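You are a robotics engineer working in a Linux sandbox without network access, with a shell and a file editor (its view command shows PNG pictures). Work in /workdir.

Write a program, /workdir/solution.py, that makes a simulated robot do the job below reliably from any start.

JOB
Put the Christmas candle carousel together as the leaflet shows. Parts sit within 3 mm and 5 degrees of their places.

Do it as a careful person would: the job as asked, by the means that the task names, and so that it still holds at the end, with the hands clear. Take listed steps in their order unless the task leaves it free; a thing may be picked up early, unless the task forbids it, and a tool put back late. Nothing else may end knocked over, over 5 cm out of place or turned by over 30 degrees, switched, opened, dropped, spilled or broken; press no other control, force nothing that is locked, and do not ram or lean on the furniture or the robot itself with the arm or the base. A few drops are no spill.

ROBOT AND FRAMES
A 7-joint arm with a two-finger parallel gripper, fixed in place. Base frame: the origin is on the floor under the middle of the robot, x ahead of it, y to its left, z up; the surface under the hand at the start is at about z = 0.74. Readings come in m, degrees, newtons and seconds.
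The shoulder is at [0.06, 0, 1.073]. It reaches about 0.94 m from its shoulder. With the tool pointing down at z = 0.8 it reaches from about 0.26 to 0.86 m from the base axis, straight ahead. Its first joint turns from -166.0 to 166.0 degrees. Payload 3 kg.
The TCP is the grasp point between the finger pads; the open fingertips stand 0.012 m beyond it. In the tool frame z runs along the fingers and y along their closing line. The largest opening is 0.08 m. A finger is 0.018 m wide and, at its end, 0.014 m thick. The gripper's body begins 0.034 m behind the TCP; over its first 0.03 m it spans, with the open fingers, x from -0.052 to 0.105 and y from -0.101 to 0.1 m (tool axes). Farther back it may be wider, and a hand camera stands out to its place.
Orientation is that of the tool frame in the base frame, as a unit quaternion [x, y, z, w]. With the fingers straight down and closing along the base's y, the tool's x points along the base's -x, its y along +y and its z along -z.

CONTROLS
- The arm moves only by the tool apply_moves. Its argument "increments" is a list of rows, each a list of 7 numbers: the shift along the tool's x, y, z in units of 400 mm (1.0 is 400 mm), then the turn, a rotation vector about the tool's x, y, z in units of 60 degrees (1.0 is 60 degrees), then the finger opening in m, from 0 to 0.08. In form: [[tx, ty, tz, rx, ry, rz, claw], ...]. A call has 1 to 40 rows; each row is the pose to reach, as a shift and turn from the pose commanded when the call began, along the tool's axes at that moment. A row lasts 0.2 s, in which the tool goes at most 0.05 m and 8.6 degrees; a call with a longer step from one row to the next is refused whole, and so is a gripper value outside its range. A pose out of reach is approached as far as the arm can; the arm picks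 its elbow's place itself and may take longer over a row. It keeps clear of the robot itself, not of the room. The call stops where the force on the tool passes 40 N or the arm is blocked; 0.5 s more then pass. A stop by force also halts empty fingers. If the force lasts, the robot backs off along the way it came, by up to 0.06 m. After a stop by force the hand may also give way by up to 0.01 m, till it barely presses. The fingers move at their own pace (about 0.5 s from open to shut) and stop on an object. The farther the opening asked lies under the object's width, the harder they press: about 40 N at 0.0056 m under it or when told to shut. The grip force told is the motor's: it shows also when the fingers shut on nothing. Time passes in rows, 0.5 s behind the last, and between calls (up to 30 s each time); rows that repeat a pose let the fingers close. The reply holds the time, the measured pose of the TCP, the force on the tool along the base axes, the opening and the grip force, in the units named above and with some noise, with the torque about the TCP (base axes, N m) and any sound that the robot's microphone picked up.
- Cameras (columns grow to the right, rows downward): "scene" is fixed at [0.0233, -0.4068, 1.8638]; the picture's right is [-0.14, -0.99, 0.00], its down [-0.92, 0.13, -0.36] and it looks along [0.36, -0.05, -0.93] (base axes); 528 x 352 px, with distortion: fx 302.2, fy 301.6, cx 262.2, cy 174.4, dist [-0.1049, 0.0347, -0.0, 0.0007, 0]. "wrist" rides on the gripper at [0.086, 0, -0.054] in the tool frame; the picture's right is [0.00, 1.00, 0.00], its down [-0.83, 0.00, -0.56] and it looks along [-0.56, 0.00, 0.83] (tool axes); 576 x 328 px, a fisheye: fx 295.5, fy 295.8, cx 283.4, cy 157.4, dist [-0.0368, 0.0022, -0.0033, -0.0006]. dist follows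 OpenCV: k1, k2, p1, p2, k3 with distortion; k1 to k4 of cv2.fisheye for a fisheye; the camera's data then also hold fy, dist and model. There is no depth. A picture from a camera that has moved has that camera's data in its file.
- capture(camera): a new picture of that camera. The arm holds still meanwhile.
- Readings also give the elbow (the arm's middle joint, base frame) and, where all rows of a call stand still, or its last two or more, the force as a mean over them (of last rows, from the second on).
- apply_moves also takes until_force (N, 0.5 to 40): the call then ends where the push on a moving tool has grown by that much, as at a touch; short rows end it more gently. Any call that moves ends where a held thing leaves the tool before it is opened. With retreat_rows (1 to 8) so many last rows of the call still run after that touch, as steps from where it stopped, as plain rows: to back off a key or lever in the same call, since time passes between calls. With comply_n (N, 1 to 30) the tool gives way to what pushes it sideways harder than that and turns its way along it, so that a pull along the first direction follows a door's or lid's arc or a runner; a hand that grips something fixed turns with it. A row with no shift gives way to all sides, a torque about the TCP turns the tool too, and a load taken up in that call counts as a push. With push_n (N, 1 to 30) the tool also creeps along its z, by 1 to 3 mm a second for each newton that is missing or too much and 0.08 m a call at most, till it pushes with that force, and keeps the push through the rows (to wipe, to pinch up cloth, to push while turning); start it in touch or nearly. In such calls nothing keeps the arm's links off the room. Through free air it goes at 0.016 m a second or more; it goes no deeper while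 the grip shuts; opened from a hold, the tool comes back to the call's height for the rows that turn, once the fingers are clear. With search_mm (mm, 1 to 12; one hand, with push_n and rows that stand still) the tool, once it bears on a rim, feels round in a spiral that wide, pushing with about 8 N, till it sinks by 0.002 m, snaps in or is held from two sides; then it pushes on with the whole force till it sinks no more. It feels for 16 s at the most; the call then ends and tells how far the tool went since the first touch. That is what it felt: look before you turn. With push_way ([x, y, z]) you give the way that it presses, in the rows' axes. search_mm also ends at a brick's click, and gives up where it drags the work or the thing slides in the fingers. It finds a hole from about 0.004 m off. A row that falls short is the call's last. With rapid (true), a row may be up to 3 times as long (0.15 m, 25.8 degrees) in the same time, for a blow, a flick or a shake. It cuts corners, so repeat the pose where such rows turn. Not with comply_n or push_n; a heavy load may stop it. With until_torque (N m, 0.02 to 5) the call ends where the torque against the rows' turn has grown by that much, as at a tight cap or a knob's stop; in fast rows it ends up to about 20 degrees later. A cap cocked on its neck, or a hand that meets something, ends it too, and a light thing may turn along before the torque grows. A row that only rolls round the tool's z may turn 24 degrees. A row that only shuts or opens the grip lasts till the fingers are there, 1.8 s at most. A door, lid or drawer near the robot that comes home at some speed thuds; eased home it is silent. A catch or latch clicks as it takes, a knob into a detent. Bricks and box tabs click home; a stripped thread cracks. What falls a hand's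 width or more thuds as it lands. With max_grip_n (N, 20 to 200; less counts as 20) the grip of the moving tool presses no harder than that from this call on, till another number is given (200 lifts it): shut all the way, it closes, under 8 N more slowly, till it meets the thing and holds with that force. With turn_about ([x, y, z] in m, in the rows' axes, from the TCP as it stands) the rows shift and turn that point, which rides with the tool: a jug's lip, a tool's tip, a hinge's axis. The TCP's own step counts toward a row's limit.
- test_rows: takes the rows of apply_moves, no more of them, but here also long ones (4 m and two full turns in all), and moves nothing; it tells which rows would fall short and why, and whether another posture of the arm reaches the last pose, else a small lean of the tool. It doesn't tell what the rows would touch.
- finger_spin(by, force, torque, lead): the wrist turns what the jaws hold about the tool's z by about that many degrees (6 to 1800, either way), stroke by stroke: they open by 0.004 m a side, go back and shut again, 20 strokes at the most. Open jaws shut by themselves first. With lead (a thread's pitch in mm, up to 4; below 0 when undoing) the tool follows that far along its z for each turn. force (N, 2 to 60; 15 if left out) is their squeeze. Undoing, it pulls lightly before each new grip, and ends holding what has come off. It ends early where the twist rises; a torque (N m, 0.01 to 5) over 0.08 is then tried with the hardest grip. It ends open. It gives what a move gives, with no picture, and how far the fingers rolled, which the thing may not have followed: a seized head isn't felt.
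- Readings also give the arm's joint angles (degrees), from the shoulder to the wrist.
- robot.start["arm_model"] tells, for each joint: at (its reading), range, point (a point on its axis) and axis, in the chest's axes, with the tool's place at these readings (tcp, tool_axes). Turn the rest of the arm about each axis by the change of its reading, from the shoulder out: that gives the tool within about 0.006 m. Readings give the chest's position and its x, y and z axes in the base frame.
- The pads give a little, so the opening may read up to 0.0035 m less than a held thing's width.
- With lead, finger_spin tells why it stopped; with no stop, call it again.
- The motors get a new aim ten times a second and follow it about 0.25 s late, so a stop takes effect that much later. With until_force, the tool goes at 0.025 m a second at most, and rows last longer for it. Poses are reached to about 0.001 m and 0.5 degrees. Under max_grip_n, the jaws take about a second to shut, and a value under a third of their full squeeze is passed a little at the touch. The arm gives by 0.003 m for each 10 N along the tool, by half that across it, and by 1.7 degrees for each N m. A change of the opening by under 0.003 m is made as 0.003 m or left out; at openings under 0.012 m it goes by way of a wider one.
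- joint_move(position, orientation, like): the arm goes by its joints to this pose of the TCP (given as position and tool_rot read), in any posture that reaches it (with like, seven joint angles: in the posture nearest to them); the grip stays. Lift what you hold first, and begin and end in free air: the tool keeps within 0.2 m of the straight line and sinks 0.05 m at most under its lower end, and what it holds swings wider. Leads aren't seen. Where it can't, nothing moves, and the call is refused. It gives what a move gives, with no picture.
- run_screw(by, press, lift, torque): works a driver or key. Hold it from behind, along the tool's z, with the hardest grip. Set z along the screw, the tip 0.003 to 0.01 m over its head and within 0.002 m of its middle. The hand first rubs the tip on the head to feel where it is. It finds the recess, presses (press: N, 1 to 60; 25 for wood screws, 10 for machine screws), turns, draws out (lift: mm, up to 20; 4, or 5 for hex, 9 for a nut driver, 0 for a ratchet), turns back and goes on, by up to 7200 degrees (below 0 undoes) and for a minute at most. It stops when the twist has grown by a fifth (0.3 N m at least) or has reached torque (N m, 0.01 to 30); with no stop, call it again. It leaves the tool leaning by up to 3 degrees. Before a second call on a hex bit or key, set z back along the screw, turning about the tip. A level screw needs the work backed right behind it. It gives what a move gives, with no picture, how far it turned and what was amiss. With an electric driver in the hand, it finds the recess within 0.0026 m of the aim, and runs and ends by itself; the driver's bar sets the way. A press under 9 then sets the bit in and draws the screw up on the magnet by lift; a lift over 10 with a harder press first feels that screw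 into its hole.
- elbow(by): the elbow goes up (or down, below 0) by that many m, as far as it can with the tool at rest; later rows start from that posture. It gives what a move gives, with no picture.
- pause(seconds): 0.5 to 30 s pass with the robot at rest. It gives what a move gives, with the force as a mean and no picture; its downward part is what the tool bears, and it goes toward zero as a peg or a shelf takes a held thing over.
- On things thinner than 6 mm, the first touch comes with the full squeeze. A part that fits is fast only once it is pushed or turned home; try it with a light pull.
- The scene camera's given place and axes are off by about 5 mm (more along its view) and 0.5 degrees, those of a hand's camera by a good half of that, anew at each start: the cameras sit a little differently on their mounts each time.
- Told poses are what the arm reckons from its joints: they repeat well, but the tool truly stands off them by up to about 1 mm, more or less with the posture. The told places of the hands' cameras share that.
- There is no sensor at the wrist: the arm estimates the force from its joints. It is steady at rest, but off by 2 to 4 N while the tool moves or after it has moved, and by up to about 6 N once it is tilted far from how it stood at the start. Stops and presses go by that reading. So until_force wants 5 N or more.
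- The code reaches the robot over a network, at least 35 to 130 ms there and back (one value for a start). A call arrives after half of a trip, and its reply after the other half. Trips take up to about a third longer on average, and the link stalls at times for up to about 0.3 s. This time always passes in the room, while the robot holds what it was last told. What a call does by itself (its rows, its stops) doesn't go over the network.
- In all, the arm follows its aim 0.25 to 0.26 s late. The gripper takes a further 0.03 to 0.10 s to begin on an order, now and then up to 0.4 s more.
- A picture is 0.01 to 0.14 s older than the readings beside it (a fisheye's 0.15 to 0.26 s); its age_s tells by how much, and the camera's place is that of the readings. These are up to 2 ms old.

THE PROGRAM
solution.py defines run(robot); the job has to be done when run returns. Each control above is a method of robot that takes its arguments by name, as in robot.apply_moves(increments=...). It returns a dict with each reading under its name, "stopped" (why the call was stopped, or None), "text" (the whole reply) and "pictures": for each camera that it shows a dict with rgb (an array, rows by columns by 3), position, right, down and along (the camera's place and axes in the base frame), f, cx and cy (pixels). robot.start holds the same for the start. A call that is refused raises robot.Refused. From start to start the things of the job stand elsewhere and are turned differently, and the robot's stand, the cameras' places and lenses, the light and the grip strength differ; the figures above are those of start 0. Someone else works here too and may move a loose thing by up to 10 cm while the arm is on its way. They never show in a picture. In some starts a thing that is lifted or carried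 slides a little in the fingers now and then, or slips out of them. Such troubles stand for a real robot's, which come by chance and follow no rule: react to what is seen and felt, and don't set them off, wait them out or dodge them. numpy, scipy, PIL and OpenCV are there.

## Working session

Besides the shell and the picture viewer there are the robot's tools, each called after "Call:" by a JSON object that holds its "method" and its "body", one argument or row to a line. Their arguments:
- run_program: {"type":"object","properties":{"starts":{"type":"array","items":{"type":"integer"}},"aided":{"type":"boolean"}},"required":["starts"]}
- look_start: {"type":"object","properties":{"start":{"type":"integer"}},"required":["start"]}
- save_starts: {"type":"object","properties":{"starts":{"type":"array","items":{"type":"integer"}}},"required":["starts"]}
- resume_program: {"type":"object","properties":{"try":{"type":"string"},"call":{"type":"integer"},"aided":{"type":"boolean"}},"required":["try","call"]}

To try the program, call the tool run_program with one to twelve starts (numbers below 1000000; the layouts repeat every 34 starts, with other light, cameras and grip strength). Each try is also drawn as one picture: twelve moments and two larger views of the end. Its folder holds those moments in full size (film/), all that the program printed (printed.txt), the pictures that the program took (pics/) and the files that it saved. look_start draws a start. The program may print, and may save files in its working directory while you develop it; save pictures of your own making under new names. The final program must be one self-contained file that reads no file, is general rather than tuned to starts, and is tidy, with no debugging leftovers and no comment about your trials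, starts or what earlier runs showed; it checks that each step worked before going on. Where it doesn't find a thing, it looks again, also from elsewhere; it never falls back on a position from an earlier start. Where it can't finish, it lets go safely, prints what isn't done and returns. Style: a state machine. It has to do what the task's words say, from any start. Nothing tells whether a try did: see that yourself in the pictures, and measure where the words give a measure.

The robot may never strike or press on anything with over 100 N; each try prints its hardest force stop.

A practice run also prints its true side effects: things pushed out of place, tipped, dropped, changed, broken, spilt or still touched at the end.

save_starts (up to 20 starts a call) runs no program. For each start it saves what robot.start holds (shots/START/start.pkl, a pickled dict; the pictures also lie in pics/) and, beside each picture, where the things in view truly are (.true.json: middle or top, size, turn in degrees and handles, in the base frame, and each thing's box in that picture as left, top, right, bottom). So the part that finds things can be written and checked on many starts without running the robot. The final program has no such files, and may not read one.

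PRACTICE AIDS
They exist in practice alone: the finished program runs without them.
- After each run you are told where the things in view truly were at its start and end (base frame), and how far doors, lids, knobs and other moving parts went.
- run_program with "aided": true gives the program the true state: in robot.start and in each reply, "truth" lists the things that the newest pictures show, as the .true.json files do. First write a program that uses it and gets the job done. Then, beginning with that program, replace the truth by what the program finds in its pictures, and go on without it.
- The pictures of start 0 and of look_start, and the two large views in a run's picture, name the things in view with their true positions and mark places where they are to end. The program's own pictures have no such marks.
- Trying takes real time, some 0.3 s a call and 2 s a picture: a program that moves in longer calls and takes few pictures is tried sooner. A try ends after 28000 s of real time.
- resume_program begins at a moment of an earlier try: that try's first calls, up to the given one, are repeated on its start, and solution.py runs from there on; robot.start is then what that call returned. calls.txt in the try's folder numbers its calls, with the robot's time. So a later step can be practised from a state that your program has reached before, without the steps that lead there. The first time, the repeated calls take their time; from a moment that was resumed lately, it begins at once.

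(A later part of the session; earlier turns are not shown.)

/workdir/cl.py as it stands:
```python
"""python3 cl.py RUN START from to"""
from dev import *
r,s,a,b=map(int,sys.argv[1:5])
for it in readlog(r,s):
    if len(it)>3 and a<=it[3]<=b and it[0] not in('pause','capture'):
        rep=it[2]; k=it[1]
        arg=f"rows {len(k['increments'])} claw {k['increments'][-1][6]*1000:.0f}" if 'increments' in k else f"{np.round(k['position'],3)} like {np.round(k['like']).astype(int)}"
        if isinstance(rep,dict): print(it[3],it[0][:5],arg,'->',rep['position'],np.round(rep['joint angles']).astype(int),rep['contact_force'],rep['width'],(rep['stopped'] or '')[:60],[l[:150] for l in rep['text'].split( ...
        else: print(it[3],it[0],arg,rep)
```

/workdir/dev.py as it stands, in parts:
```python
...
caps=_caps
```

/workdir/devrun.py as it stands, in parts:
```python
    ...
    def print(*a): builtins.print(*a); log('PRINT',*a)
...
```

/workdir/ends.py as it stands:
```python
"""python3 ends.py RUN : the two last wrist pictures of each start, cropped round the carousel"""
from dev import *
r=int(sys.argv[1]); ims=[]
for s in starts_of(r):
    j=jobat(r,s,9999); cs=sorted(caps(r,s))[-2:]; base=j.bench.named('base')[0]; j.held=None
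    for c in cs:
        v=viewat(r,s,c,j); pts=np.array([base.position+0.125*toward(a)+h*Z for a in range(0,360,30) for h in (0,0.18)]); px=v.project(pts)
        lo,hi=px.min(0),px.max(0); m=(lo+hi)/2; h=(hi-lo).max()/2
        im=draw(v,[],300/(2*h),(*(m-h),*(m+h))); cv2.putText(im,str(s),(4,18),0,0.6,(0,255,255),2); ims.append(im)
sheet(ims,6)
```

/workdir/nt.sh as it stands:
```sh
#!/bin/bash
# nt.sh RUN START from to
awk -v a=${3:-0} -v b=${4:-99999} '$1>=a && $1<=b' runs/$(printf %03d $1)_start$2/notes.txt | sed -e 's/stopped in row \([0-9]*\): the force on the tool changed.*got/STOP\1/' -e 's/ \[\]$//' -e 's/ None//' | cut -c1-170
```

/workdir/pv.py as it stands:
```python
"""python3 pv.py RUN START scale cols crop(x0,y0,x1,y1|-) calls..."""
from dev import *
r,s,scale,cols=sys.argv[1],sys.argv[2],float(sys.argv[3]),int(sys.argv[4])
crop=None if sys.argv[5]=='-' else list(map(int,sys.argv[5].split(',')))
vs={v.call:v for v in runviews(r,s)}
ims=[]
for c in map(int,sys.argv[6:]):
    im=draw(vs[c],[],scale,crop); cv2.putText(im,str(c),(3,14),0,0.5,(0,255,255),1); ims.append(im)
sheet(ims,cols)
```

Call:
{"method": "run_program", "body": {
  "starts": [81,96,54,37,38,39,42,51,52,53,59,67]
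}}

```text
start 81: the program ran to its end; ended at 1272 s after 712 calls; force stops 0; side effects: none; picture: runs/025_start81/film.png
truly, at the start (base frame, m): carousel base middle [0.589, 0.367, 0.777], turned -54.0 degrees; carousel turntable middle [0.503, 0.062, 0.814], turned 52.0 degrees; snowman figure middle [0.353, 0.193, 0.766], turned 65.0 degrees; carol singer figure middle [0.621, 0.048, 0.769], turned -8.0 degrees; carol singer figure middle [0.747, 0.299, 0.769], turned -6.0 degrees; carousel post middle [0.693, 0.198, 0.805], turned -55.0 degrees; small candle middle [0.647, 0.166, 0.782], turned -55.0 degrees; carousel post middle [0.722, 0.157, 0.805], turned -55.0 degrees; small candle middle [0.676, 0.125, 0.782], turned -55.0 degrees; carousel post middle [0.75, 0.116, 0.805], turned -55.0 degrees; small candle middle [0.704, 0.084, 0.782], turned -55.0 degrees; carousel post middle [0.779, 0.074, 0.805], turned -55.0 degrees; small candle middle [0.732, 0.043, 0.782], turned -55.0 degrees; carousel cross middle [0.247, 0.465, 0.745], turned 134.0 degrees; fan hub middle [0.353, 0.344, 0.751], turned 5.0 degrees; fan vane middle [0.252, 0.74, 0.747], turned 58.0 degrees
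truly, at the end (base frame, m): carousel base middle [0.589, 0.367, 0.777], turned -54.0 degrees; carousel turntable middle [0.589, 0.367, 0.836], turned -55.0 degrees; snowman figure middle [0.564, 0.349, 0.794], turned -70.0 degrees; carol singer figure middle [0.586, 0.396, 0.797], turned -179.0 degrees; carousel post middle [0.58, 0.306, 0.817], turned -139.0 degrees; small candle middle [0.522, 0.319, 0.794], turned 163.0 degrees; carousel post middle [0.528, 0.377, 0.817], turned 105.0 degrees; small candle middle [0.54, 0.434, 0.794], turned 92.0 degrees; small candle middle [0.656, 0.416, 0.794], turned -4.0 degrees; carousel post middle [0.599, 0.428, 0.817], turned 6.0 degrees; small candle middle [0.637, 0.3, 0.794], turned -90.0 degrees; carousel cross middle [0.589, 0.367, 0.868], turned 36.0 degrees; fan hub middle [0.589, 0.367, 0.908], turned -10.0 degrees; fan vane middle [0.567, 0.428, 0.919], turned 110.0 degrees; fan vane middle [0.631, 0.417, 0.919], turned 50.0 degrees; fan vane middle [0.547, 0.317, 0.919], turned -130.0 degrees
seated 20 real 1565 cpu 156

start 96: the program ran to its end; ended at 1327 s after 788 calls; force stops 0; side effects: none; picture: runs/025_start96/film.png
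truly, at the start (base frame, m): carousel base middle [0.659, 0.356, 0.777], turned -147.0 degrees; carousel turntable middle [0.657, 0.023, 0.814], turned 35.0 degrees; snowman figure middle [0.791, 0.012, 0.766], turned 30.0 degrees; carol singer figure middle [0.539, 0.182, 0.769], turned -99.0 degrees; carol singer figure middle [0.826, 0.302, 0.769], turned -3.0 degrees; carousel post middle [0.789, 0.222, 0.805], turned -48.0 degrees; small candle middle [0.747, 0.185, 0.782], turned -48.0 degrees; carousel post middle [0.822, 0.184, 0.805], turned -48.0 degrees; small candle middle [0.78, 0.147, 0.782], turned -48.0 degrees; carousel post middle [0.855, 0.147, 0.805], turned -48.0 degrees; small candle middle [0.814, 0.11, 0.782], turned -48.0 degrees; carousel post middle [0.889, 0.11, 0.805], turned -48.0 degrees; small candle middle [0.847, 0.072, 0.782], turned -48.0 degrees; carousel cross middle [0.162, 0.505, 0.745], turned -134.0 degrees; fan hub middle [0.446, 0.314, 0.751], turned 126.0 degrees; fan vane middle [0.323, 0.404, 0.747], turned 34.0 degrees
truly, at the end (base frame, m): carousel base middle [0.659, 0.356, 0.777], turned -147.0 degrees; carousel turntable middle [0.659, 0.356, 0.836], turned -71.0 degrees; snowman figure middle [0.682, 0.336, 0.794], turned 44.0 degrees; carol singer figure middle [0.63, 0.346, 0.797], turned 83.0 degrees; small candle middle [0.728, 0.401, 0.794], turned 167.0 degrees; carousel post middle [0.672, 0.417, 0.817], turned 10.0 degrees; small candle middle [0.59, 0.311, 0.794], turned -179.0 degrees; carousel post middle [0.646, 0.295, 0.817], turned 43.0 degrees; small candle middle [0.614, 0.425, 0.794], turned -82.0 degrees; carousel post middle [0.598, 0.369, 0.817], turned -67.0 degrees; small candle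 middle [0.703, 0.286, 0.794], turned 103.0 degrees; carousel cross middle [0.659, 0.356, 0.868], turned 123.0 degrees; fan hub middle [0.659, 0.356, 0.908], turned 93.0 degrees; fan vane middle [0.601, 0.385, 0.919], turned 153.0 degrees; fan vane middle [0.655, 0.421, 0.919], turned 93.0 degrees; fan vane middle [0.662, 0.29, 0.919], turned -87.0 degrees
align: the snowman is slipping out
seated 20 real 1653 cpu 163

start 54: the program ran to its end; ended at 1455 s after 866 calls; force stops 0; side effects: none; picture: runs/025_start54/film.png
truly, at the start (base frame, m): carousel base middle [0.484, 0.414, 0.777], turned -45.0 degrees; carousel turntable middle [0.52, 0.183, 0.814], turned -38.0 degrees; snowman figure middle [0.57, 0.26, 0.766], turned 42.0 degrees; carol singer figure middle [0.775, 0.313, 0.769], turned -118.0 degrees; carol singer figure middle [0.901, 0.265, 0.769], turned 174.0 degrees; carousel post middle [0.67, 0.338, 0.805], turned -45.0 degrees; small candle middle [0.631, 0.298, 0.782], turned -45.0 degrees; carousel post middle [0.706, 0.302, 0.805], turned -45.0 degrees; small candle middle [0.666, 0.263, 0.782], turned -45.0 degrees; carousel post middle [0.741, 0.267, 0.805], turned -45.0 degrees; small candle middle [0.701, 0.228, 0.782], turned -45.0 degrees; carousel post middle [0.776, 0.232, 0.805], turned -45.0 degrees; small candle middle [0.737, 0.192, 0.782], turned -45.0 degrees; carousel cross middle [0.131, 0.57, 0.745], turned -60.0 degrees; fan hub middle [0.392, 0.685, 0.751], turned -46.0 degrees; fan vane middle [0.254, 0.829, 0.747], turned 106.0 degrees
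truly, at the end (base frame, m): carousel base middle [0.485, 0.414, 0.777], turned -45.0 degrees; carousel turntable middle [0.484, 0.414, 0.836], turned -91.0 degrees; snowman figure middle [0.499, 0.387, 0.794], turned 89.0 degrees; carol singer figure middle [0.499, 0.439, 0.797], turned 161.0 degrees; carol singer figure middle [0.455, 0.414, 0.797], turned 130.0 degrees; carousel post middle [0.423, 0.413, 0.817], turned 75.0 degrees; small candle middle [0.426, 0.355, 0.794], turned 158.0 degrees; carousel post middle [0.547, 0.413, 0.817], turned -72.0 degrees; small candle middle [0.426, 0.473, 0.794], turned 94.0 degrees; carousel post middle [0.485, 0.352, 0.817], turned -98.0 degrees; carousel post middle [0.485, 0.476, 0.817], turned 0.0 degrees; small candle middle [0.543, 0.473, 0.794], turned 0.0 degrees; carousel cross middle [0.485, 0.414, 0.868], turned -135.0 degrees; fan hub middle [0.484, 0.414, 0.908], turned -17.0 degrees; fan vane middle [0.437, 0.369, 0.919], turned -137.0 degrees; fan vane middle [0.47, 0.477, 0.919], turned 103.0 degrees
carry: the held thing left the tool; the commanded pose is now the measured one
recover: the vane has left the fingers
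carry: the held thing left the tool; the commanded pose is now the measured one
recover: the vane has left the fingers
carry: the held thing left the tool; the commanded pose is now the measured one
recover: the vane has left the fingers
seated 20 real 1703 cpu 171

start 37: the program ran to its end; ended at 1277 s after 759 calls; force stops 0; side effects: none; picture: runs/025_start37/film.png
truly, at the start (base frame, m): carousel base middle [0.413, 0.347, 0.777], turned -37.0 degrees; carousel turntable middle [0.312, 0.186, 0.814], turned 53.0 degrees; snowman figure middle [0.517, 0.004, 0.766], turned -9.0 degrees; carol singer figure middle [0.539, 0.113, 0.769], turned 92.0 degrees; carol singer figure middle [0.707, 0.032, 0.769], turned -134.0 degrees; carousel post middle [0.588, 0.287, 0.805], turned -44.0 degrees; small candle middle [0.55, 0.247, 0.782], turned -44.0 degrees; carousel post middle [0.624, 0.253, 0.805], turned -44.0 degrees; small candle middle [0.586, 0.212, 0.782], turned -44.0 degrees; carousel post middle [0.661, 0.218, 0.805], turned -44.0 degrees; small candle middle [0.622, 0.178, 0.782], turned -44.0 degrees; carousel post middle [0.697, 0.183, 0.805], turned -44.0 degrees; small candle middle [0.658, 0.143, 0.782], turned -44.0 degrees; carousel cross middle [0.111, 0.495, 0.745], turned -44.0 degrees; fan hub middle [0.236, 0.42, 0.751], turned -13.0 degrees; fan vane middle [-0.029, 0.584, 0.747], turned 61.0 degrees
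truly, at the end (base frame, m): carousel base middle [0.413, 0.347, 0.777], turned -37.0 degrees; carousel turntable middle [0.413, 0.346, 0.836], turned -97.0 degrees; snowman figure middle [0.425, 0.319, 0.794], turned -35.0 degrees; carol singer figure middle [0.431, 0.37, 0.797], turned -167.0 degrees; carol singer figure middle [0.383, 0.35, 0.797], turned 45.0 degrees; carousel post middle [0.421, 0.285, 0.817], turned -126.0 degrees; small candle middle [0.363, 0.28, 0.794], turned -172.0 degrees; carousel post middle [0.405, 0.408, 0.817], turned 37.0 degrees; small candle middle [0.347, 0.397, 0.794], turned -82.0 degrees; carousel post middle [0.475, 0.355, 0.817], turned 7.0 degrees; carousel post middle [0.351, 0.338, 0.817], turned 113.0 degrees; carousel cross middle [0.413, 0.347, 0.868], turned -127.0 degrees; fan hub middle [0.413, 0.346, 0.908], turned -67.0 degrees; fan vane middle [0.438, 0.286, 0.919], turned -67.0 degrees; fan vane middle [0.387, 0.406, 0.919], turned 113.0 degrees; fan vane middle [0.478, 0.339, 0.919], turned -7.0 degrees
align: the post is slipping out
approach: the cross is not where it was
seated 20 real 1611 cpu 157

start 38: the program ran to its end; ended at 1379 s after 782 calls; force stops 0; side effects: none; picture: runs/025_start38/film.png
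truly, at the start (base frame, m): carousel base middle [0.53, 0.446, 0.777], turned -137.0 degrees; carousel turntable middle [0.555, 0.211, 0.814], turned -46.0 degrees; snowman figure middle [0.749, 0.098, 0.766], turned -143.0 degrees; carol singer figure middle [0.642, 0.141, 0.769], turned 40.0 degrees; carol singer figure middle [0.815, 0.19, 0.769], turned 25.0 degrees; carousel post middle [0.738, 0.423, 0.805], turned -57.0 degrees; small candle middle [0.692, 0.392, 0.782], turned -57.0 degrees; carousel post middle [0.766, 0.381, 0.805], turned -57.0 degrees; small candle middle [0.719, 0.35, 0.782], turned -57.0 degrees; carousel post middle [0.794, 0.34, 0.805], turned -57.0 degrees; small candle middle [0.747, 0.309, 0.782], turned -57.0 degrees; carousel post middle [0.821, 0.298, 0.805], turned -57.0 degrees; small candle middle [0.775, 0.267, 0.782], turned -57.0 degrees; carousel cross middle [0.195, 0.651, 0.745], turned -49.0 degrees; fan hub middle [0.335, 0.551, 0.751], turned -169.0 degrees; fan vane middle [0.222, 0.47, 0.747], turned -70.0 degrees
truly, at the end (base frame, m): carousel base middle [0.53, 0.446, 0.777], turned -137.0 degrees; carousel turntable middle [0.53, 0.446, 0.836], turned 90.0 degrees; carol singer figure middle [0.515, 0.472, 0.797], turned 154.0 degrees; carol singer figure middle [0.56, 0.445, 0.797], turned 124.0 degrees; small candle middle [0.59, 0.502, 0.794], turned 12.0 degrees; carousel post middle [0.532, 0.508, 0.817], turned -146.0 degrees; small candle middle [0.47, 0.389, 0.794], turned -160.0 degrees; carousel post middle [0.528, 0.383, 0.817], turned 95.0 degrees; small candle middle [0.473, 0.506, 0.794], turned -122.0 degrees; carousel post middle [0.469, 0.448, 0.817], turned -104.0 degrees; small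 candle middle [0.587, 0.385, 0.794], turned 94.0 degrees; carousel cross middle [0.531, 0.445, 0.868], turned -137.0 degrees; fan hub middle [0.53, 0.445, 0.908], turned -180.0 degrees; fan vane middle [0.563, 0.389, 0.919], turned -60.0 degrees; fan vane middle [0.498, 0.389, 0.919], turned -120.0 degrees; fan vane middle [0.465, 0.445, 0.919], turned -180.0 degrees
seated 20 real 1746 cpu 195

start 39: the program ran to its end; ended at 1310 s after 786 calls; force stops 0; side effects: none; picture: runs/025_start39/film.png
truly, at the start (base frame, m): carousel base middle [0.446, 0.31, 0.777], turned -43.0 degrees; carousel turntable middle [0.529, 0.027, 0.814], turned 70.0 degrees; snowman figure middle [0.601, -0.066, 0.766], turned 117.0 degrees; carol singer figure middle [0.821, 0.09, 0.769], turned -168.0 degrees; carol singer figure middle [0.668, 0.018, 0.769], turned 162.0 degrees; carousel post middle [0.664, 0.261, 0.805], turned -41.0 degrees; small candle middle [0.627, 0.219, 0.782], turned -41.0 degrees; carousel post middle [0.701, 0.228, 0.805], turned -41.0 degrees; small candle middle [0.664, 0.186, 0.782], turned -41.0 degrees; carousel post middle [0.739, 0.196, 0.805], turned -41.0 degrees; small candle middle [0.702, 0.153, 0.782], turned -41.0 degrees; carousel post middle [0.777, 0.163, 0.805], turned -41.0 degrees; small candle middle [0.74, 0.12, 0.782], turned -41.0 degrees; carousel cross middle [0.161, 0.471, 0.745], turned 141.0 degrees; fan hub middle [0.538, 0.442, 0.751], turned -83.0 degrees; fan vane middle [0.1, 0.6, 0.749], turned 70.0 degrees
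truly, at the end (base frame, m): carousel base middle [0.446, 0.311, 0.777], turned -43.0 degrees; carousel turntable middle [0.446, 0.31, 0.836], turned 32.0 degrees; snowman figure middle [0.462, 0.285, 0.794], turned 105.0 degrees; carol singer figure middle [0.46, 0.337, 0.797], turned -28.0 degrees; carol singer figure middle [0.416, 0.309, 0.797], turned 48.0 degrees; carousel post middle [0.384, 0.309, 0.817], turned -25.0 degrees; small candle middle [0.389, 0.249, 0.794], turned -178.0 degrees; carousel post middle [0.448, 0.249, 0.817], turned -96.0 degrees; small candle middle [0.413, 0.348, 0.778], turned -130.0 degrees; carousel post middle [0.508, 0.312, 0.817], turned -64.0 degrees; carousel post middle [0.443, 0.372, 0.817], turned 27.0 degrees; carousel cross middle [0.446, 0.31, 0.868], turned 47.0 degrees; fan hub middle [0.445, 0.31, 0.908], turned -72.0 degrees; fan vane middle [0.425, 0.372, 0.919], turned 108.0 degrees; fan vane middle [0.509, 0.297, 0.919], turned -12.0 degrees; fan vane middle [0.382, 0.324, 0.919], turned 168.0 degrees
pick: stopped in row 5: the held thing left the tool; the commanded pose is now the measured one
recover: the candle has left the fingers
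carry: the held thing left the tool; the commanded pose is now the measured one
recover: the vane has left the fingers
seated 20 real 1702 cpu 159

start 42: the program ran to its end; ended at 1030 s after 642 calls; force stops 0; side effects: none; picture: runs/025_start42/film.png
truly, at the start (base frame, m): carousel base middle [0.49, -0.019, 0.777], turned -97.0 degrees; carousel turntable middle [0.407, -0.24, 0.814], turned 89.0 degrees; snowman figure middle [0.571, -0.401, 0.766], turned 154.0 degrees; carol singer figure middle [0.398, -0.346, 0.769], turned 43.0 degrees; carol singer figure middle [0.425, -0.48, 0.769], turned 11.0 degrees; carousel post middle [0.638, -0.188, 0.805], turned -97.0 degrees; small candle middle [0.583, -0.181, 0.782], turned -97.0 degrees; carousel post middle [0.632, -0.238, 0.805], turned -97.0 degrees; small candle middle [0.576, -0.231, 0.782], turned -97.0 degrees; carousel post middle [0.626, -0.288, 0.805], turned -97.0 degrees; small candle middle [0.57, -0.281, 0.782], turned -97.0 degrees; carousel post middle [0.619, -0.337, 0.805], turned -97.0 degrees; small candle middle [0.564, -0.33, 0.782], turned -97.0 degrees; carousel cross middle [0.357, 0.355, 0.745], turned -92.0 degrees; fan hub middle [0.321, -0.1, 0.751], turned 47.0 degrees; fan vane middle [0.603, 0.485, 0.747], turned -162.0 degrees
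truly, at the end (base frame, m): carousel base middle [0.49, -0.019, 0.777], turned -97.0 degrees; carousel turntable middle [0.49, -0.019, 0.836], turned -2.0 degrees; snowman figure middle [0.517, -0.004, 0.794], turned -112.0 degrees; carol singer figure middle [0.465, -0.003, 0.797], turned -125.0 degrees; carol singer figure middle [0.489, -0.049, 0.797], turned -38.0 degrees; carousel post middle [0.442, -0.057, 0.817], turned -90.0 degrees; small candle middle [0.407, -0.008, 0.794], turned -80.0 degrees; carousel post middle [0.452, 0.03, 0.817], turned 58.0 degrees; small candle middle [0.501, 0.064, 0.794], turned 40.0 degrees; carousel post middle [0.529, -0.067, 0.817], turned -62.0 degrees; carousel post middle [0.539, 0.02, 0.817], turned -19.0 degrees; small candle middle [0.573, -0.029, 0.794], turned -45.0 degrees; carousel cross middle [0.491, -0.019, 0.868], turned -97.0 degrees; fan hub middle [0.49, -0.019, 0.908], turned 119.0 degrees; fan vane middle [0.524, 0.037, 0.919], turned 59.0 degrees; fan vane middle [0.425, -0.017, 0.919], turned 179.0 degrees
seated 20 real 1310 cpu 113

start 51: the program ran to its end; ended at 1206 s after 691 calls; force stops 0; side effects: none; picture: runs/025_start51/film.png
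truly, at the start (base frame, m): carousel base middle [0.482, 0.36, 0.777], turned -46.0 degrees; carousel turntable middle [0.526, 0.119, 0.814], turned 155.0 degrees; snowman figure middle [0.628, 0.146, 0.766], turned -136.0 degrees; carol singer figure middle [0.4, 0.206, 0.769], turned 172.0 degrees; carol singer figure middle [0.689, 0.031, 0.769], turned 83.0 degrees; carousel post middle [0.699, 0.318, 0.805], turned -64.0 degrees; small candle middle [0.649, 0.293, 0.782], turned -64.0 degrees; carousel post middle [0.721, 0.273, 0.805], turned -64.0 degrees; small candle middle [0.671, 0.248, 0.782], turned -64.0 degrees; carousel post middle [0.743, 0.228, 0.805], turned -64.0 degrees; small candle middle [0.693, 0.203, 0.782], turned -64.0 degrees; carousel post middle [0.766, 0.184, 0.805], turned -64.0 degrees; small candle middle [0.715, 0.159, 0.782], turned -64.0 degrees; carousel cross middle [0.13, 0.572, 0.745], turned 154.0 degrees; fan hub middle [0.305, 0.263, 0.751], turned 27.0 degrees; fan vane middle [0.215, 0.834, 0.747], turned -122.0 degrees
truly, at the end (base frame, m): carousel base middle [0.482, 0.36, 0.777], turned -46.0 degrees; carousel turntable middle [0.483, 0.36, 0.836], turned 16.0 degrees; snowman figure middle [0.503, 0.381, 0.794], turned 2.0 degrees; carol singer figure middle [0.491, 0.331, 0.797], turned 26.0 degrees; carousel post middle [0.42, 0.36, 0.817], turned 3.0 degrees; small candle middle [0.424, 0.419, 0.794], turned 29.0 degrees; carousel post middle [0.482, 0.298, 0.817], turned -147.0 degrees; small candle middle [0.424, 0.302, 0.794], turned -159.0 degrees; carousel post middle [0.545, 0.359, 0.817], turned -13.0 degrees; small candle middle [0.542, 0.418, 0.794], turned 7.0 degrees; carousel post middle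 [0.483, 0.422, 0.817], turned -14.0 degrees; carousel cross middle [0.482, 0.36, 0.868], turned 45.0 degrees; fan hub middle [0.482, 0.36, 0.908], turned 45.0 degrees; fan vane middle [0.546, 0.343, 0.919], turned -15.0 degrees; fan vane middle [0.419, 0.376, 0.919], turned 165.0 degrees; fan vane middle [0.5, 0.297, 0.919], turned -75.0 degrees
seated 20 real 1535 cpu 160

start 52: the program ran to its end; ended at 1189 s after 703 calls; force stops 0; side effects: none; picture: runs/025_start52/film.png
truly, at the start (base frame, m): carousel base middle [0.506, 0.28, 0.777], turned -49.0 degrees; carousel turntable middle [0.591, 0.011, 0.814], turned 147.0 degrees; snowman figure middle [0.854, 0.014, 0.766], turned -35.0 degrees; carol singer figure middle [0.644, -0.078, 0.769], turned 157.0 degrees; carol singer figure middle [0.786, 0.227, 0.769], turned 68.0 degrees; carousel post middle [0.679, 0.181, 0.805], turned -38.0 degrees; small candle middle [0.644, 0.137, 0.782], turned -38.0 degrees; carousel post middle [0.718, 0.15, 0.805], turned -38.0 degrees; small candle middle [0.683, 0.106, 0.782], turned -38.0 degrees; carousel post middle [0.757, 0.119, 0.805], turned -38.0 degrees; small candle middle [0.723, 0.075, 0.782], turned -38.0 degrees; carousel post middle [0.797, 0.088, 0.805], turned -38.0 degrees; small candle middle [0.762, 0.044, 0.782], turned -38.0 degrees; carousel cross middle [0.113, 0.465, 0.745], turned -85.0 degrees; fan hub middle [0.193, 0.329, 0.751], turned -157.0 degrees; fan vane middle [0.348, 0.648, 0.747], turned 141.0 degrees
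truly, at the end (base frame, m): carousel base middle [0.506, 0.28, 0.777], turned -49.0 degrees; carousel turntable middle [0.506, 0.28, 0.836], turned 119.0 degrees; snowman figure middle [0.48, 0.295, 0.794], turned -131.0 degrees; carol singer figure middle [0.532, 0.295, 0.797], turned -24.0 degrees; carousel post middle [0.444, 0.285, 0.817], turned 155.0 degrees; small candle middle [0.443, 0.226, 0.794], turned -4.0 degrees; carousel post middle [0.502, 0.218, 0.817], turned -96.0 degrees; small candle middle [0.452, 0.343, 0.794], turned 86.0 degrees; carousel post middle [0.511, 0.342, 0.817], turned 19.0 degrees; small candle middle [0.56, 0.218, 0.794], turned -94.0 degrees; carousel post middle [0.568, 0.276, 0.817], turned -2.0 degrees; small candle middle [0.57, 0.334, 0.794], turned 7.0 degrees; carousel cross middle [0.507, 0.28, 0.868], turned -139.0 degrees; fan hub middle [0.506, 0.28, 0.908], turned 165.0 degrees; fan vane middle [0.459, 0.234, 0.919], turned -135.0 degrees; fan vane middle [0.522, 0.217, 0.919], turned -75.0 degrees
seated 20 real 1494 cpu 128

start 53: the program ran to its end; ended at 1198 s after 731 calls; force stops 0; side effects: none; picture: runs/025_start53/film.png
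truly, at the start (base frame, m): carousel base middle [0.469, 0.397, 0.777], turned 131.0 degrees; carousel turntable middle [0.505, -0.011, 0.814], turned 172.0 degrees; snowman figure middle [0.378, 0.191, 0.766], turned 75.0 degrees; carol singer figure middle [0.805, 0.163, 0.769], turned 130.0 degrees; carol singer figure middle [0.577, 0.062, 0.769], turned -139.0 degrees; carousel post middle [0.649, 0.318, 0.805], turned -43.0 degrees; small candle middle [0.611, 0.277, 0.782], turned -43.0 degrees; carousel post middle [0.686, 0.284, 0.805], turned -43.0 degrees; small candle middle [0.648, 0.243, 0.782], turned -43.0 degrees; carousel post middle [0.723, 0.25, 0.805], turned -43.0 degrees; small candle middle [0.685, 0.209, 0.782], turned -43.0 degrees; carousel post middle [0.759, 0.216, 0.805], turned -43.0 degrees; small candle middle [0.721, 0.175, 0.782], turned -43.0 degrees; carousel cross middle [0.131, 0.49, 0.745], turned -40.0 degrees; fan hub middle [0.452, 0.107, 0.751], turned -48.0 degrees; fan vane middle [0.031, 0.654, 0.747], turned 28.0 degrees
truly, at the end (base frame, m): carousel base middle [0.469, 0.397, 0.777], turned 131.0 degrees; carousel turntable middle [0.469, 0.397, 0.836], turned 145.0 degrees; carol singer figure middle [0.486, 0.422, 0.797], turned -89.0 degrees; carol singer figure middle [0.439, 0.4, 0.797], turned 25.0 degrees; carousel post middle [0.465, 0.336, 0.817], turned -34.0 degrees; small candle middle [0.414, 0.46, 0.794], turned -118.0 degrees; carousel post middle [0.407, 0.401, 0.817], turned 161.0 degrees; small candle middle [0.406, 0.343, 0.794], turned 177.0 degrees; carousel post middle [0.531, 0.393, 0.817], turned -6.0 degrees; carousel post middle [0.473, 0.46, 0.817], turned 31.0 degrees; small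 candle middle [0.523, 0.335, 0.794], turned -88.0 degrees; carousel cross middle [0.47, 0.397, 0.868], turned 41.0 degrees; fan hub middle [0.469, 0.397, 0.908], turned -5.0 degrees; fan vane middle [0.534, 0.392, 0.919], turned -5.0 degrees; fan vane middle [0.506, 0.451, 0.919], turned 55.0 degrees; fan vane middle [0.404, 0.403, 0.919], turned 175.0 degrees
pick: the post has left the fingers
pick: stopped in row 6: the held thing left the tool; the commanded pose is now the measured one
recover: the candle has left the fingers
seated 20 real 1537 cpu 144

start 59: the program ran to its end; ended at 1301 s after 738 calls; force stops 1, the hardest at 70 N; side effects: none; picture: runs/025_start59/film.png
truly, at the start (base frame, m): carousel base middle [0.713, 0.403, 0.777], turned 39.0 degrees; carousel turntable middle [0.635, 0.084, 0.814], turned -136.0 degrees; snowman figure middle [0.766, -0.046, 0.766], turned 138.0 degrees; carol singer figure middle [0.704, 0.023, 0.769], turned -91.0 degrees; carol singer figure middle [0.903, -0.017, 0.769], turned -78.0 degrees; carousel post middle [0.746, 0.194, 0.805], turned -42.0 degrees; small candle middle [0.709, 0.152, 0.782], turned -42.0 degrees; carousel post middle [0.784, 0.161, 0.805], turned -42.0 degrees; small candle middle [0.746, 0.119, 0.782], turned -42.0 degrees; carousel post middle [0.821, 0.127, 0.805], turned -42.0 degrees; small candle middle [0.783, 0.086, 0.782], turned -42.0 degrees; carousel post middle [0.858, 0.094, 0.805], turned -42.0 degrees; small candle middle [0.82, 0.052, 0.782], turned -42.0 degrees; carousel cross middle [0.303, 0.494, 0.745], turned 25.0 degrees; fan hub middle [0.557, 0.226, 0.751], turned 123.0 degrees; fan vane middle [0.404, 0.816, 0.747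], turned -135.0 degrees
truly, at the end (base frame, m): carousel base middle [0.665, 0.367, 0.777], turned 35.0 degrees; carousel turntable middle [0.665, 0.367, 0.836], turned 172.0 degrees; snowman figure middle [0.637, 0.356, 0.794], turned 43.0 degrees; carol singer figure middle [0.688, 0.349, 0.797], turned 16.0 degrees; carousel post middle [0.654, 0.306, 0.817], turned -122.0 degrees; small candle middle [0.733, 0.415, 0.794], turned 148.0 degrees; carousel post middle [0.676, 0.428, 0.817], turned 6.0 degrees; small candle middle [0.597, 0.319, 0.794], turned 172.0 degrees; carousel post middle [0.726, 0.357, 0.817], turned -22.0 degrees; small candle middle [0.617, 0.435, 0.794], turned 95.0 degrees; carousel post middle [0.604, 0.378, 0.817], turned -64.0 degrees; small candle middle [0.713, 0.3, 0.794], turned 88.0 degrees; carousel cross middle [0.665, 0.368, 0.868], turned -55.0 degrees; fan hub middle [0.665, 0.367, 0.908], turned 156.0 degrees; fan vane middle [0.612, 0.329, 0.919], turned -144.0 degrees; fan vane middle [0.605, 0.394, 0.919], turned 156.0 degrees
seated 20 real 1591 cpu 146

start 67: the program ran to its end; ended at 1427 s after 821 calls; force stops 0; side effects: none; picture: runs/025_start67/film.png
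truly, at the start (base frame, m): carousel base middle [0.549, 0.411, 0.777], turned -46.0 degrees; carousel turntable middle [0.641, 0.171, 0.814], turned 15.0 degrees; snowman figure middle [0.721, 0.103, 0.766], turned 33.0 degrees; carol singer figure middle [0.643, 0.043, 0.769], turned 27.0 degrees; carol singer figure middle [0.89, 0.248, 0.769], turned -54.0 degrees; carousel post middle [0.74, 0.298, 0.805], turned -40.0 degrees; small candle middle [0.704, 0.255, 0.782], turned -40.0 degrees; carousel post middle [0.778, 0.265, 0.805], turned -40.0 degrees; small candle middle [0.742, 0.223, 0.782], turned -40.0 degrees; carousel post middle [0.816, 0.233, 0.805], turned -40.0 degrees; small candle middle [0.78, 0.19, 0.782], turned -40.0 degrees; carousel post middle [0.854, 0.201, 0.805], turned -40.0 degrees; small candle middle [0.818, 0.158, 0.782], turned -40.0 degrees; carousel cross middle [0.213, 0.547, 0.745], turned -142.0 degrees; fan hub middle [0.328, 0.373, 0.751], turned -98.0 degrees; fan vane middle [0.352, 0.492, 0.747], turned -96.0 degrees
truly, at the end (base frame, m): carousel base middle [0.549, 0.411, 0.777], turned -46.0 degrees; carousel turntable middle [0.549, 0.411, 0.836], turned -146.0 degrees; snowman figure middle [0.532, 0.436, 0.794], turned -127.0 degrees; carol singer figure middle [0.536, 0.384, 0.797], turned -97.0 degrees; carol singer figure middle [0.579, 0.413, 0.797], turned 120.0 degrees; carousel post middle [0.611, 0.41, 0.817], turned -40.0 degrees; small candle middle [0.489, 0.354, 0.794], turned 179.0 degrees; carousel post middle [0.548, 0.349, 0.817], turned -113.0 degrees; small candle middle [0.492, 0.471, 0.794], turned 101.0 degrees; carousel post middle [0.55, 0.473, 0.817], turned -89.0 degrees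; small candle middle [0.609, 0.469, 0.794], turned -173.0 degrees; carousel post middle [0.486, 0.413, 0.817], turned -84.0 degrees; small candle middle [0.606, 0.352, 0.794], turned 102.0 degrees; carousel cross middle [0.549, 0.411, 0.868], turned 134.0 degrees; fan hub middle [0.549, 0.411, 0.908], turned -131.0 degrees; fan vane middle [0.57, 0.349, 0.919], turned -71.0 degrees
seated 20 real 1727 cpu 181
```

```bash
cd /workdir && cp -r src tmp/src_025; cat sm.sh; ./sm.sh 25 | cut -c1-250; ./nt.sh 25 39 0 2000 | grep -E "PLAN|PRINT|SEAT|GONE|missing|found|HEARD" | sed -n 20,50p | cut -c1-170
```

```text
#!/bin/bash
# sm.sh RUN : one line per start plus troubles
for d in runs/$(printf %03d $1)_start*; do
  echo "== ${d#*_} seated $(grep -c SEATED $d/notes.txt) pokes $(grep SEATED $d/notes.txt | awk '$5>0{printf "%s:%s ", $3,$5}') aside $(grep -c 'PLAN.*TABLE' $d/notes.txt)"
  grep "PRINT\|HEARD\|UNSEAT\|PULL" $d/notes.txt | grep -v "PRINT seated" | cut -c1-110 | head -${2:-12}
done
== start37 seated 20 pokes  aside 3
239 PRINT align: the post is slipping out
386 PRINT approach: the cross is not where it was
== start38 seated 20 pokes  aside 4
== start39 seated 20 pokes candle:2 vane:2 vane:1  aside 2
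408 PRINT pick: stopped in row 5: the held thing left the tool; the commanded pose is now the measured one
409 PRINT recover: the candle has left the fingers
645 HEARD ['heard: thud']
645 PRINT carry: the held thing left the tool; the commanded pose is now the measured one
646 PRINT recover: the vane has left the fingers
== start42 seated 20 pokes vane:1  aside 0
== start51 seated 20 pokes  aside 2
== start52 seated 20 pokes vane:1  aside 2
== start53 seated 20 pokes vane:3  aside 1
177 PRINT pick: the post has left the fingers
401 PRINT pick: stopped in row 6: the held thing left the tool; the commanded pose is now the measured one
402 PRINT recover: the candle has left the fingers
== start54 seated 20 pokes  aside 6
625 HEARD ['heard: thud']
625 PRINT carry: the held thing left the tool; the commanded pose is now the measured one
626 PRINT recover: the vane has left the fingers
767 HEARD ['heard: thud, thud']
767 PRINT carry: the held thing left the tool; the commanded pose is now the measured one
768 PRINT recover: the vane has left the fingers
820 HEARD ['heard: thud']
820 PRINT carry: the held thing left the tool; the commanded pose is now the measured one
821 PRINT recover: the vane has left the fingers
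== start59 seated 20 pokes vane:1  aside 3
58 PULL [-57.64 -35.58 0.00]
== start67 seated 20 pokes vane:2  aside 6
== start81 seated 20 pokes  aside 2
== start96 seated 20 pokes vane:2 vane:1 vane:2  aside 3
212 PRINT align: the snowman is slipping out
309 PLAN cross [0.161 0.472 0.745] 0.67 seat [0.00 38.00 14.00] lean -0.00 roll 0.00 [79 22 0 133 -0 25 -16] [36 7 0 131 -0 42 34]
338 SEATED cross pokes 0 -50.24
338 PLAN candle [0.740 0.120 0.782] 0.53 seat [0.00 0.00 55.00] lean 14.98 roll 0.00 [9 48 1 74 2 72 -171] [38 28 2 108 -3 59 -185]
367 SEATED candle pokes 0 -50.19
367 PLAN candle [0.703 0.153 0.782] 0.61 seat [0.00 0.00 55.00] lean 14.98 roll 0.00 [10 42 2 87 5 66 -158] [21 15 5 131 19 41 -126]
396 SEATED candle pokes 0 -50.26
396 PLAN candle [0.665 0.186 0.782] 1.35 seat [0.00 0.00 55.00] lean -0.00 roll 0.00 [17 30 0 109 -0 41 18] [48 10 0 139 -0 30 92]
408 PRINT pick: stopped in row 5: the held thing left the tool; the commanded pose is now the measured one
409 PRINT recover: the candle has left the fingers
419 missing {'candle': 1}
419 PLAN candle [0.665 0.186 0.776] 1.36 seat [0.00 0.00 55.00] lean -0.00 roll 0.00 [17 31 -0 109 -0 40 38] [48 10 -0 140 -0 30 91]
465 SEATED candle pokes 2 -50.19
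465 PLAN candle [0.627 0.219 0.782] 2.08 seat [0.00 0.00 55.00] lean 14.98 roll 0.00 [19 33 1 101 4 60 -166] [-1 -1 43 162 26 5 -31]
496 SEATED candle pokes 0 -50.41
496 PLAN hub [0.539 0.442 0.752] 0.47 seat [0.00 0.00 17.00] lean -14.98 roll 0.00 [42 45 1 88 1 62 5] [40 6 -0 124 -2 65 -7]
525 SEATED hub pokes 0 -50.66
525 PLAN vane [-0.030 0.596 0.748] 1.42 seat [22.00 0.00 15.80] lean 9.99 roll 14.43 [104 46 -1 85 -3 73 74] [39 -1 0 135 3 36 -12]
555 SEATED vane pokes 0 -50.66
555 PLAN vane [0.242 0.785 0.750] 1.54 seat [22.00 0.00 13.80] lean 9.99 roll 14.43 [65 63 10 62 17 44 -169] [40 -3 0 133 9 58 -134]
584 SEATED vane pokes 0 -50.66
584 PLAN vane [0.384 0.635 0.749] 2.14 seat [22.00 0.00 13.80] lean -9.99 roll 19.32 [59 42 1 108 0 0 -141] [31 -6 1 138 11 47 97]
629 SEATED vane pokes 2 -50.66
629 PLAN vane [0.303 0.669 0.749] 1.89 seat [22.00 0.00 15.80] lean 9.99 roll 14.43 [53 45 14 96 22 29 -176] [37 -2 -0 134 -11 42 58]
645 HEARD ['heard: thud']
645 PRINT carry: the held thing left the tool; the commanded pose is now the measured one
646 PRINT recover: the vane has left the fingers
654 missing {'vane': 1}
654 PLAN vane [0.101 0.600 0.751] 3.60 seat [22.00 0.00 15.80] lean -0.00 roll 25.24 [102 38 -7 102 -20 61 38] [43 -1 0 131 0 50 -64]
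684 SEATED vane pokes 0 -50.66
684 PLAN vane [0.238 0.317 0.748] 5.53 seat [22.00 0.00 15.80] lean 9.99 roll 30.20 [78 7 -15 154 19 26 103] [39 -5 -0 134 -3 61 -186]
721 SEATED vane pokes 1 -50.66
```

```bash
cd /workdir && grep -n -i "force on\|passe" runs/025_start59/calls.txt | head -3 | cut -c1-200; python3 cl.py 25 59 0 2000 | grep -i "stopped" | grep -v "grew\|grown\|touch" | cut -c1-260 | head; python3 ends.py 25
```

```text
Traceback (most recent call last):
  File "/workdir/cl.py", line 7, in <module>
    arg=f"rows {len(k['increments'])} claw {k['increments'][-1][6]*1000:.0f}" if 'increments' in k else f"{np.round(k['position'],3)} like {np.round(k['like']).astype(int)}"
                                                                                                                    ~^^^^^^^^^^^^
KeyError: 'position'
```

View /workdir/tmp/a.png

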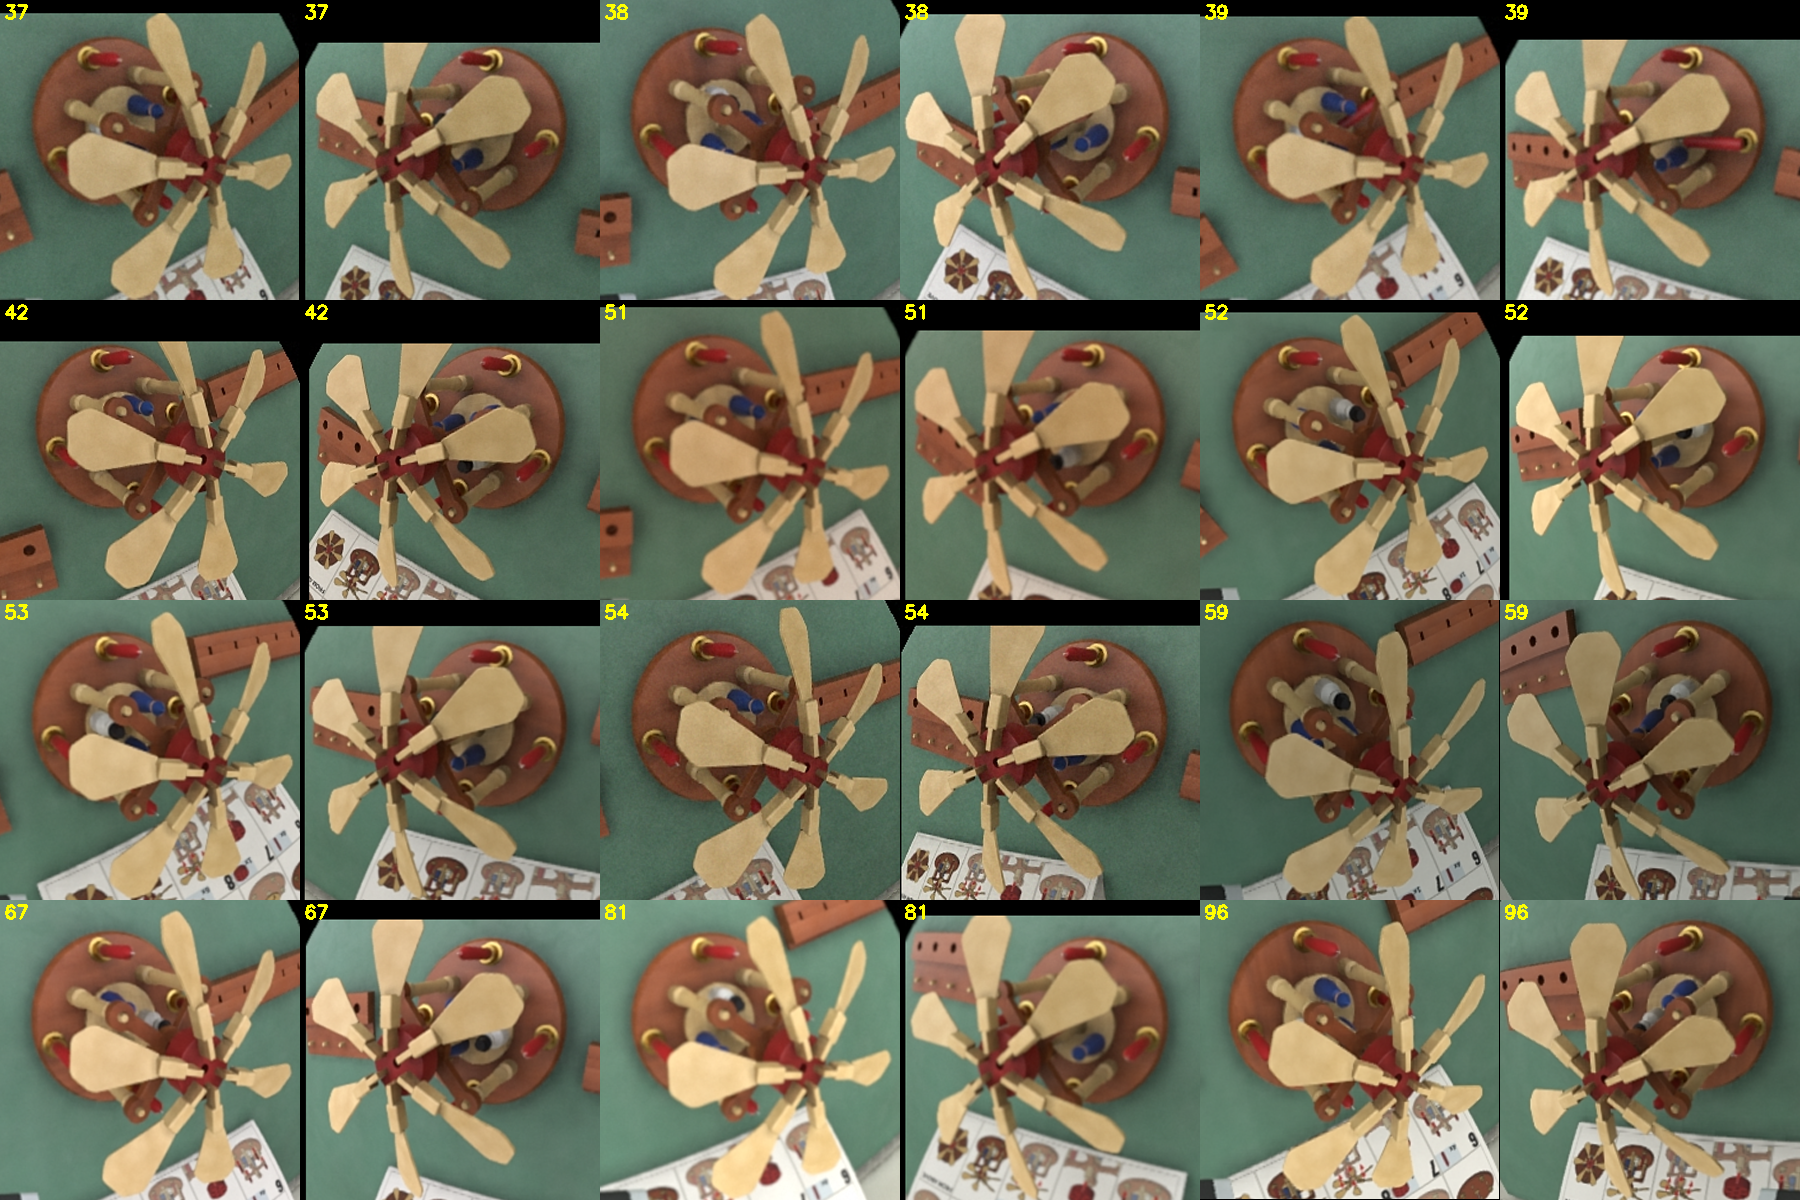

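```bash
cd /workdir && ./nt.sh 25 39 419 466 | cut -c1-200; python3 - <<'E'
from dev import *
print([c for c in caps(25,39) if 400<c<500])
E
python3 pv.py 25 39 1 3 - $(python3 -c "
from dev import *
print(*[c for c in caps(25,39) if 420<c<470])")
```

```text
419 locate base [0.52 -1.82 0.35] [0.01 -0.03 0.37] 0.66
419 confirm candle [0.49 0.27 -1.55] [-0.20 -0.12 0.01] 0.84 0.85 False
419 confirm candle [-0.04 0.02 -0.52] [-0.18 -0.35 0.00] 0.53 0.53 False
419 missing {'candle': 1}
419 PLAN candle [0.665 0.186 0.776] 1.36 seat [0.00 0.00 55.00] lean -0.00 roll 0.00 [17 31 -0 109 -0 40 38] [48 10 -0 140 -0 30 91]
424 locate candle [3.53 -0.56 0.25] [0.12 -0.15 -0.00] 0.78
428 locate candle [-0.04 -0.02 0.01] [-0.00 -0.00 -0.00] 0.75
429 grasp 13.70 [0.27 0.09 0.30] [0.20 -0.16 0.00] [-0.60 0.28 0.68]
432 hold [-0.00 -0.03 -0.29] [0.15 -0.00 0.00] [0.71 0.75 0.76 0.00 0.00] foot [-0.01 -0.18 -0.29] 13.70
437 locate base [-1.28 1.35 0.26] [-0.01 0.04 -0.23] 0.57
437 hold [-0.39 -0.71 -0.23] [-0.85 0.00 -0.01] [0.52 0.57 0.58 0.62 0.00] foot [-0.39 0.10 -0.23] 13.70
440 locate base [0.31 -0.04 -0.61] [-0.07 0.09 0.05] 0.63
440 hold [-1.58 0.69 -1.36] [0.14 -0.00 -0.01] [0.35 0.51 0.55 0.54 0.00] foot [-1.59 0.55 -1.36] 13.70
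442 lower 6 [0.33 0.23 11.02] [-1.60 0.40 1.00] True
445 locate base [-0.07 0.02 -0.02] [0.02 -0.02 0.01] 0.54
445 hold [1.21 -0.18 1.04] [0.01 0.00 0.01] [0.44 0.54 0.53 0.51 0.00] foot [1.21 -0.19 1.04] 13.70
448 locate base [-0.12 0.05 -0.14] [-0.01 0.02 -0.04] 0.60
448 hold [-0.77 0.52 -0.52] [2.13 -0.00 0.02] [0.44 0.53 0.53 0.55 0.00] foot [-0.77 -1.51 -0.55] 13.70
450 lower 6 [-0.01 0.16 10.58] [-0.70 0.40 3.00] True
453 locate base [-0.24 -0.13 0.55] [0.00 -0.02 -0.09] 0.55
453 hold [1.194 -0.333 1.010] [-1.91 0.00 0.01] [0.45 0.52 0.53 0.60 0.00] foot [1.20 1.46 1.02] 13.70
456 locate base [0.45 -0.32 -0.39] [0.00 0.02 0.00] 0.63
456 hold [-0.00 0.00 0.00] [0.00 0.00 0.00] [0.47 0.47 0.55 0.57 0.00] foot [-0.00 -0.00 0.00] 13.70
458 lower 6 [0.69 -0.02 9.62] [-0.70 -0.20 2.10] True
459 lower 7 [0.79 -0.02 9.62] [-0.10 -0.10 0.50] True
460 lower 16 [1.39 -0.02 9.12] [-1.40 1.90 1.40] True
461 lower 28 [1.69 -0.52 -1.38] [-2.50 -0.60 1.80] True
465 locate base [0.27 0.30 0.35] [0.06 -0.06 0.01] 0.61
465 confirm candle [-0.46 -0.63 -13.39] [-1.90 2.05 -0.01] 0.39 0.46 False
465 SEATED candle pokes 2 -50.19
465 PLAN candle [0.627 0.219 0.782] 2.08 seat [0.00 0.00 55.00] lean 14.98 roll 0.00 [19 33 1 101 4 60 -166] [-1 -1 43 162 26 5 -31]
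[402, 406, 416, 419, 424, 428, 432, 437, 440, 445, 448, 453, 456, 465, 472, 476, 480, 485, 488, 496]
```

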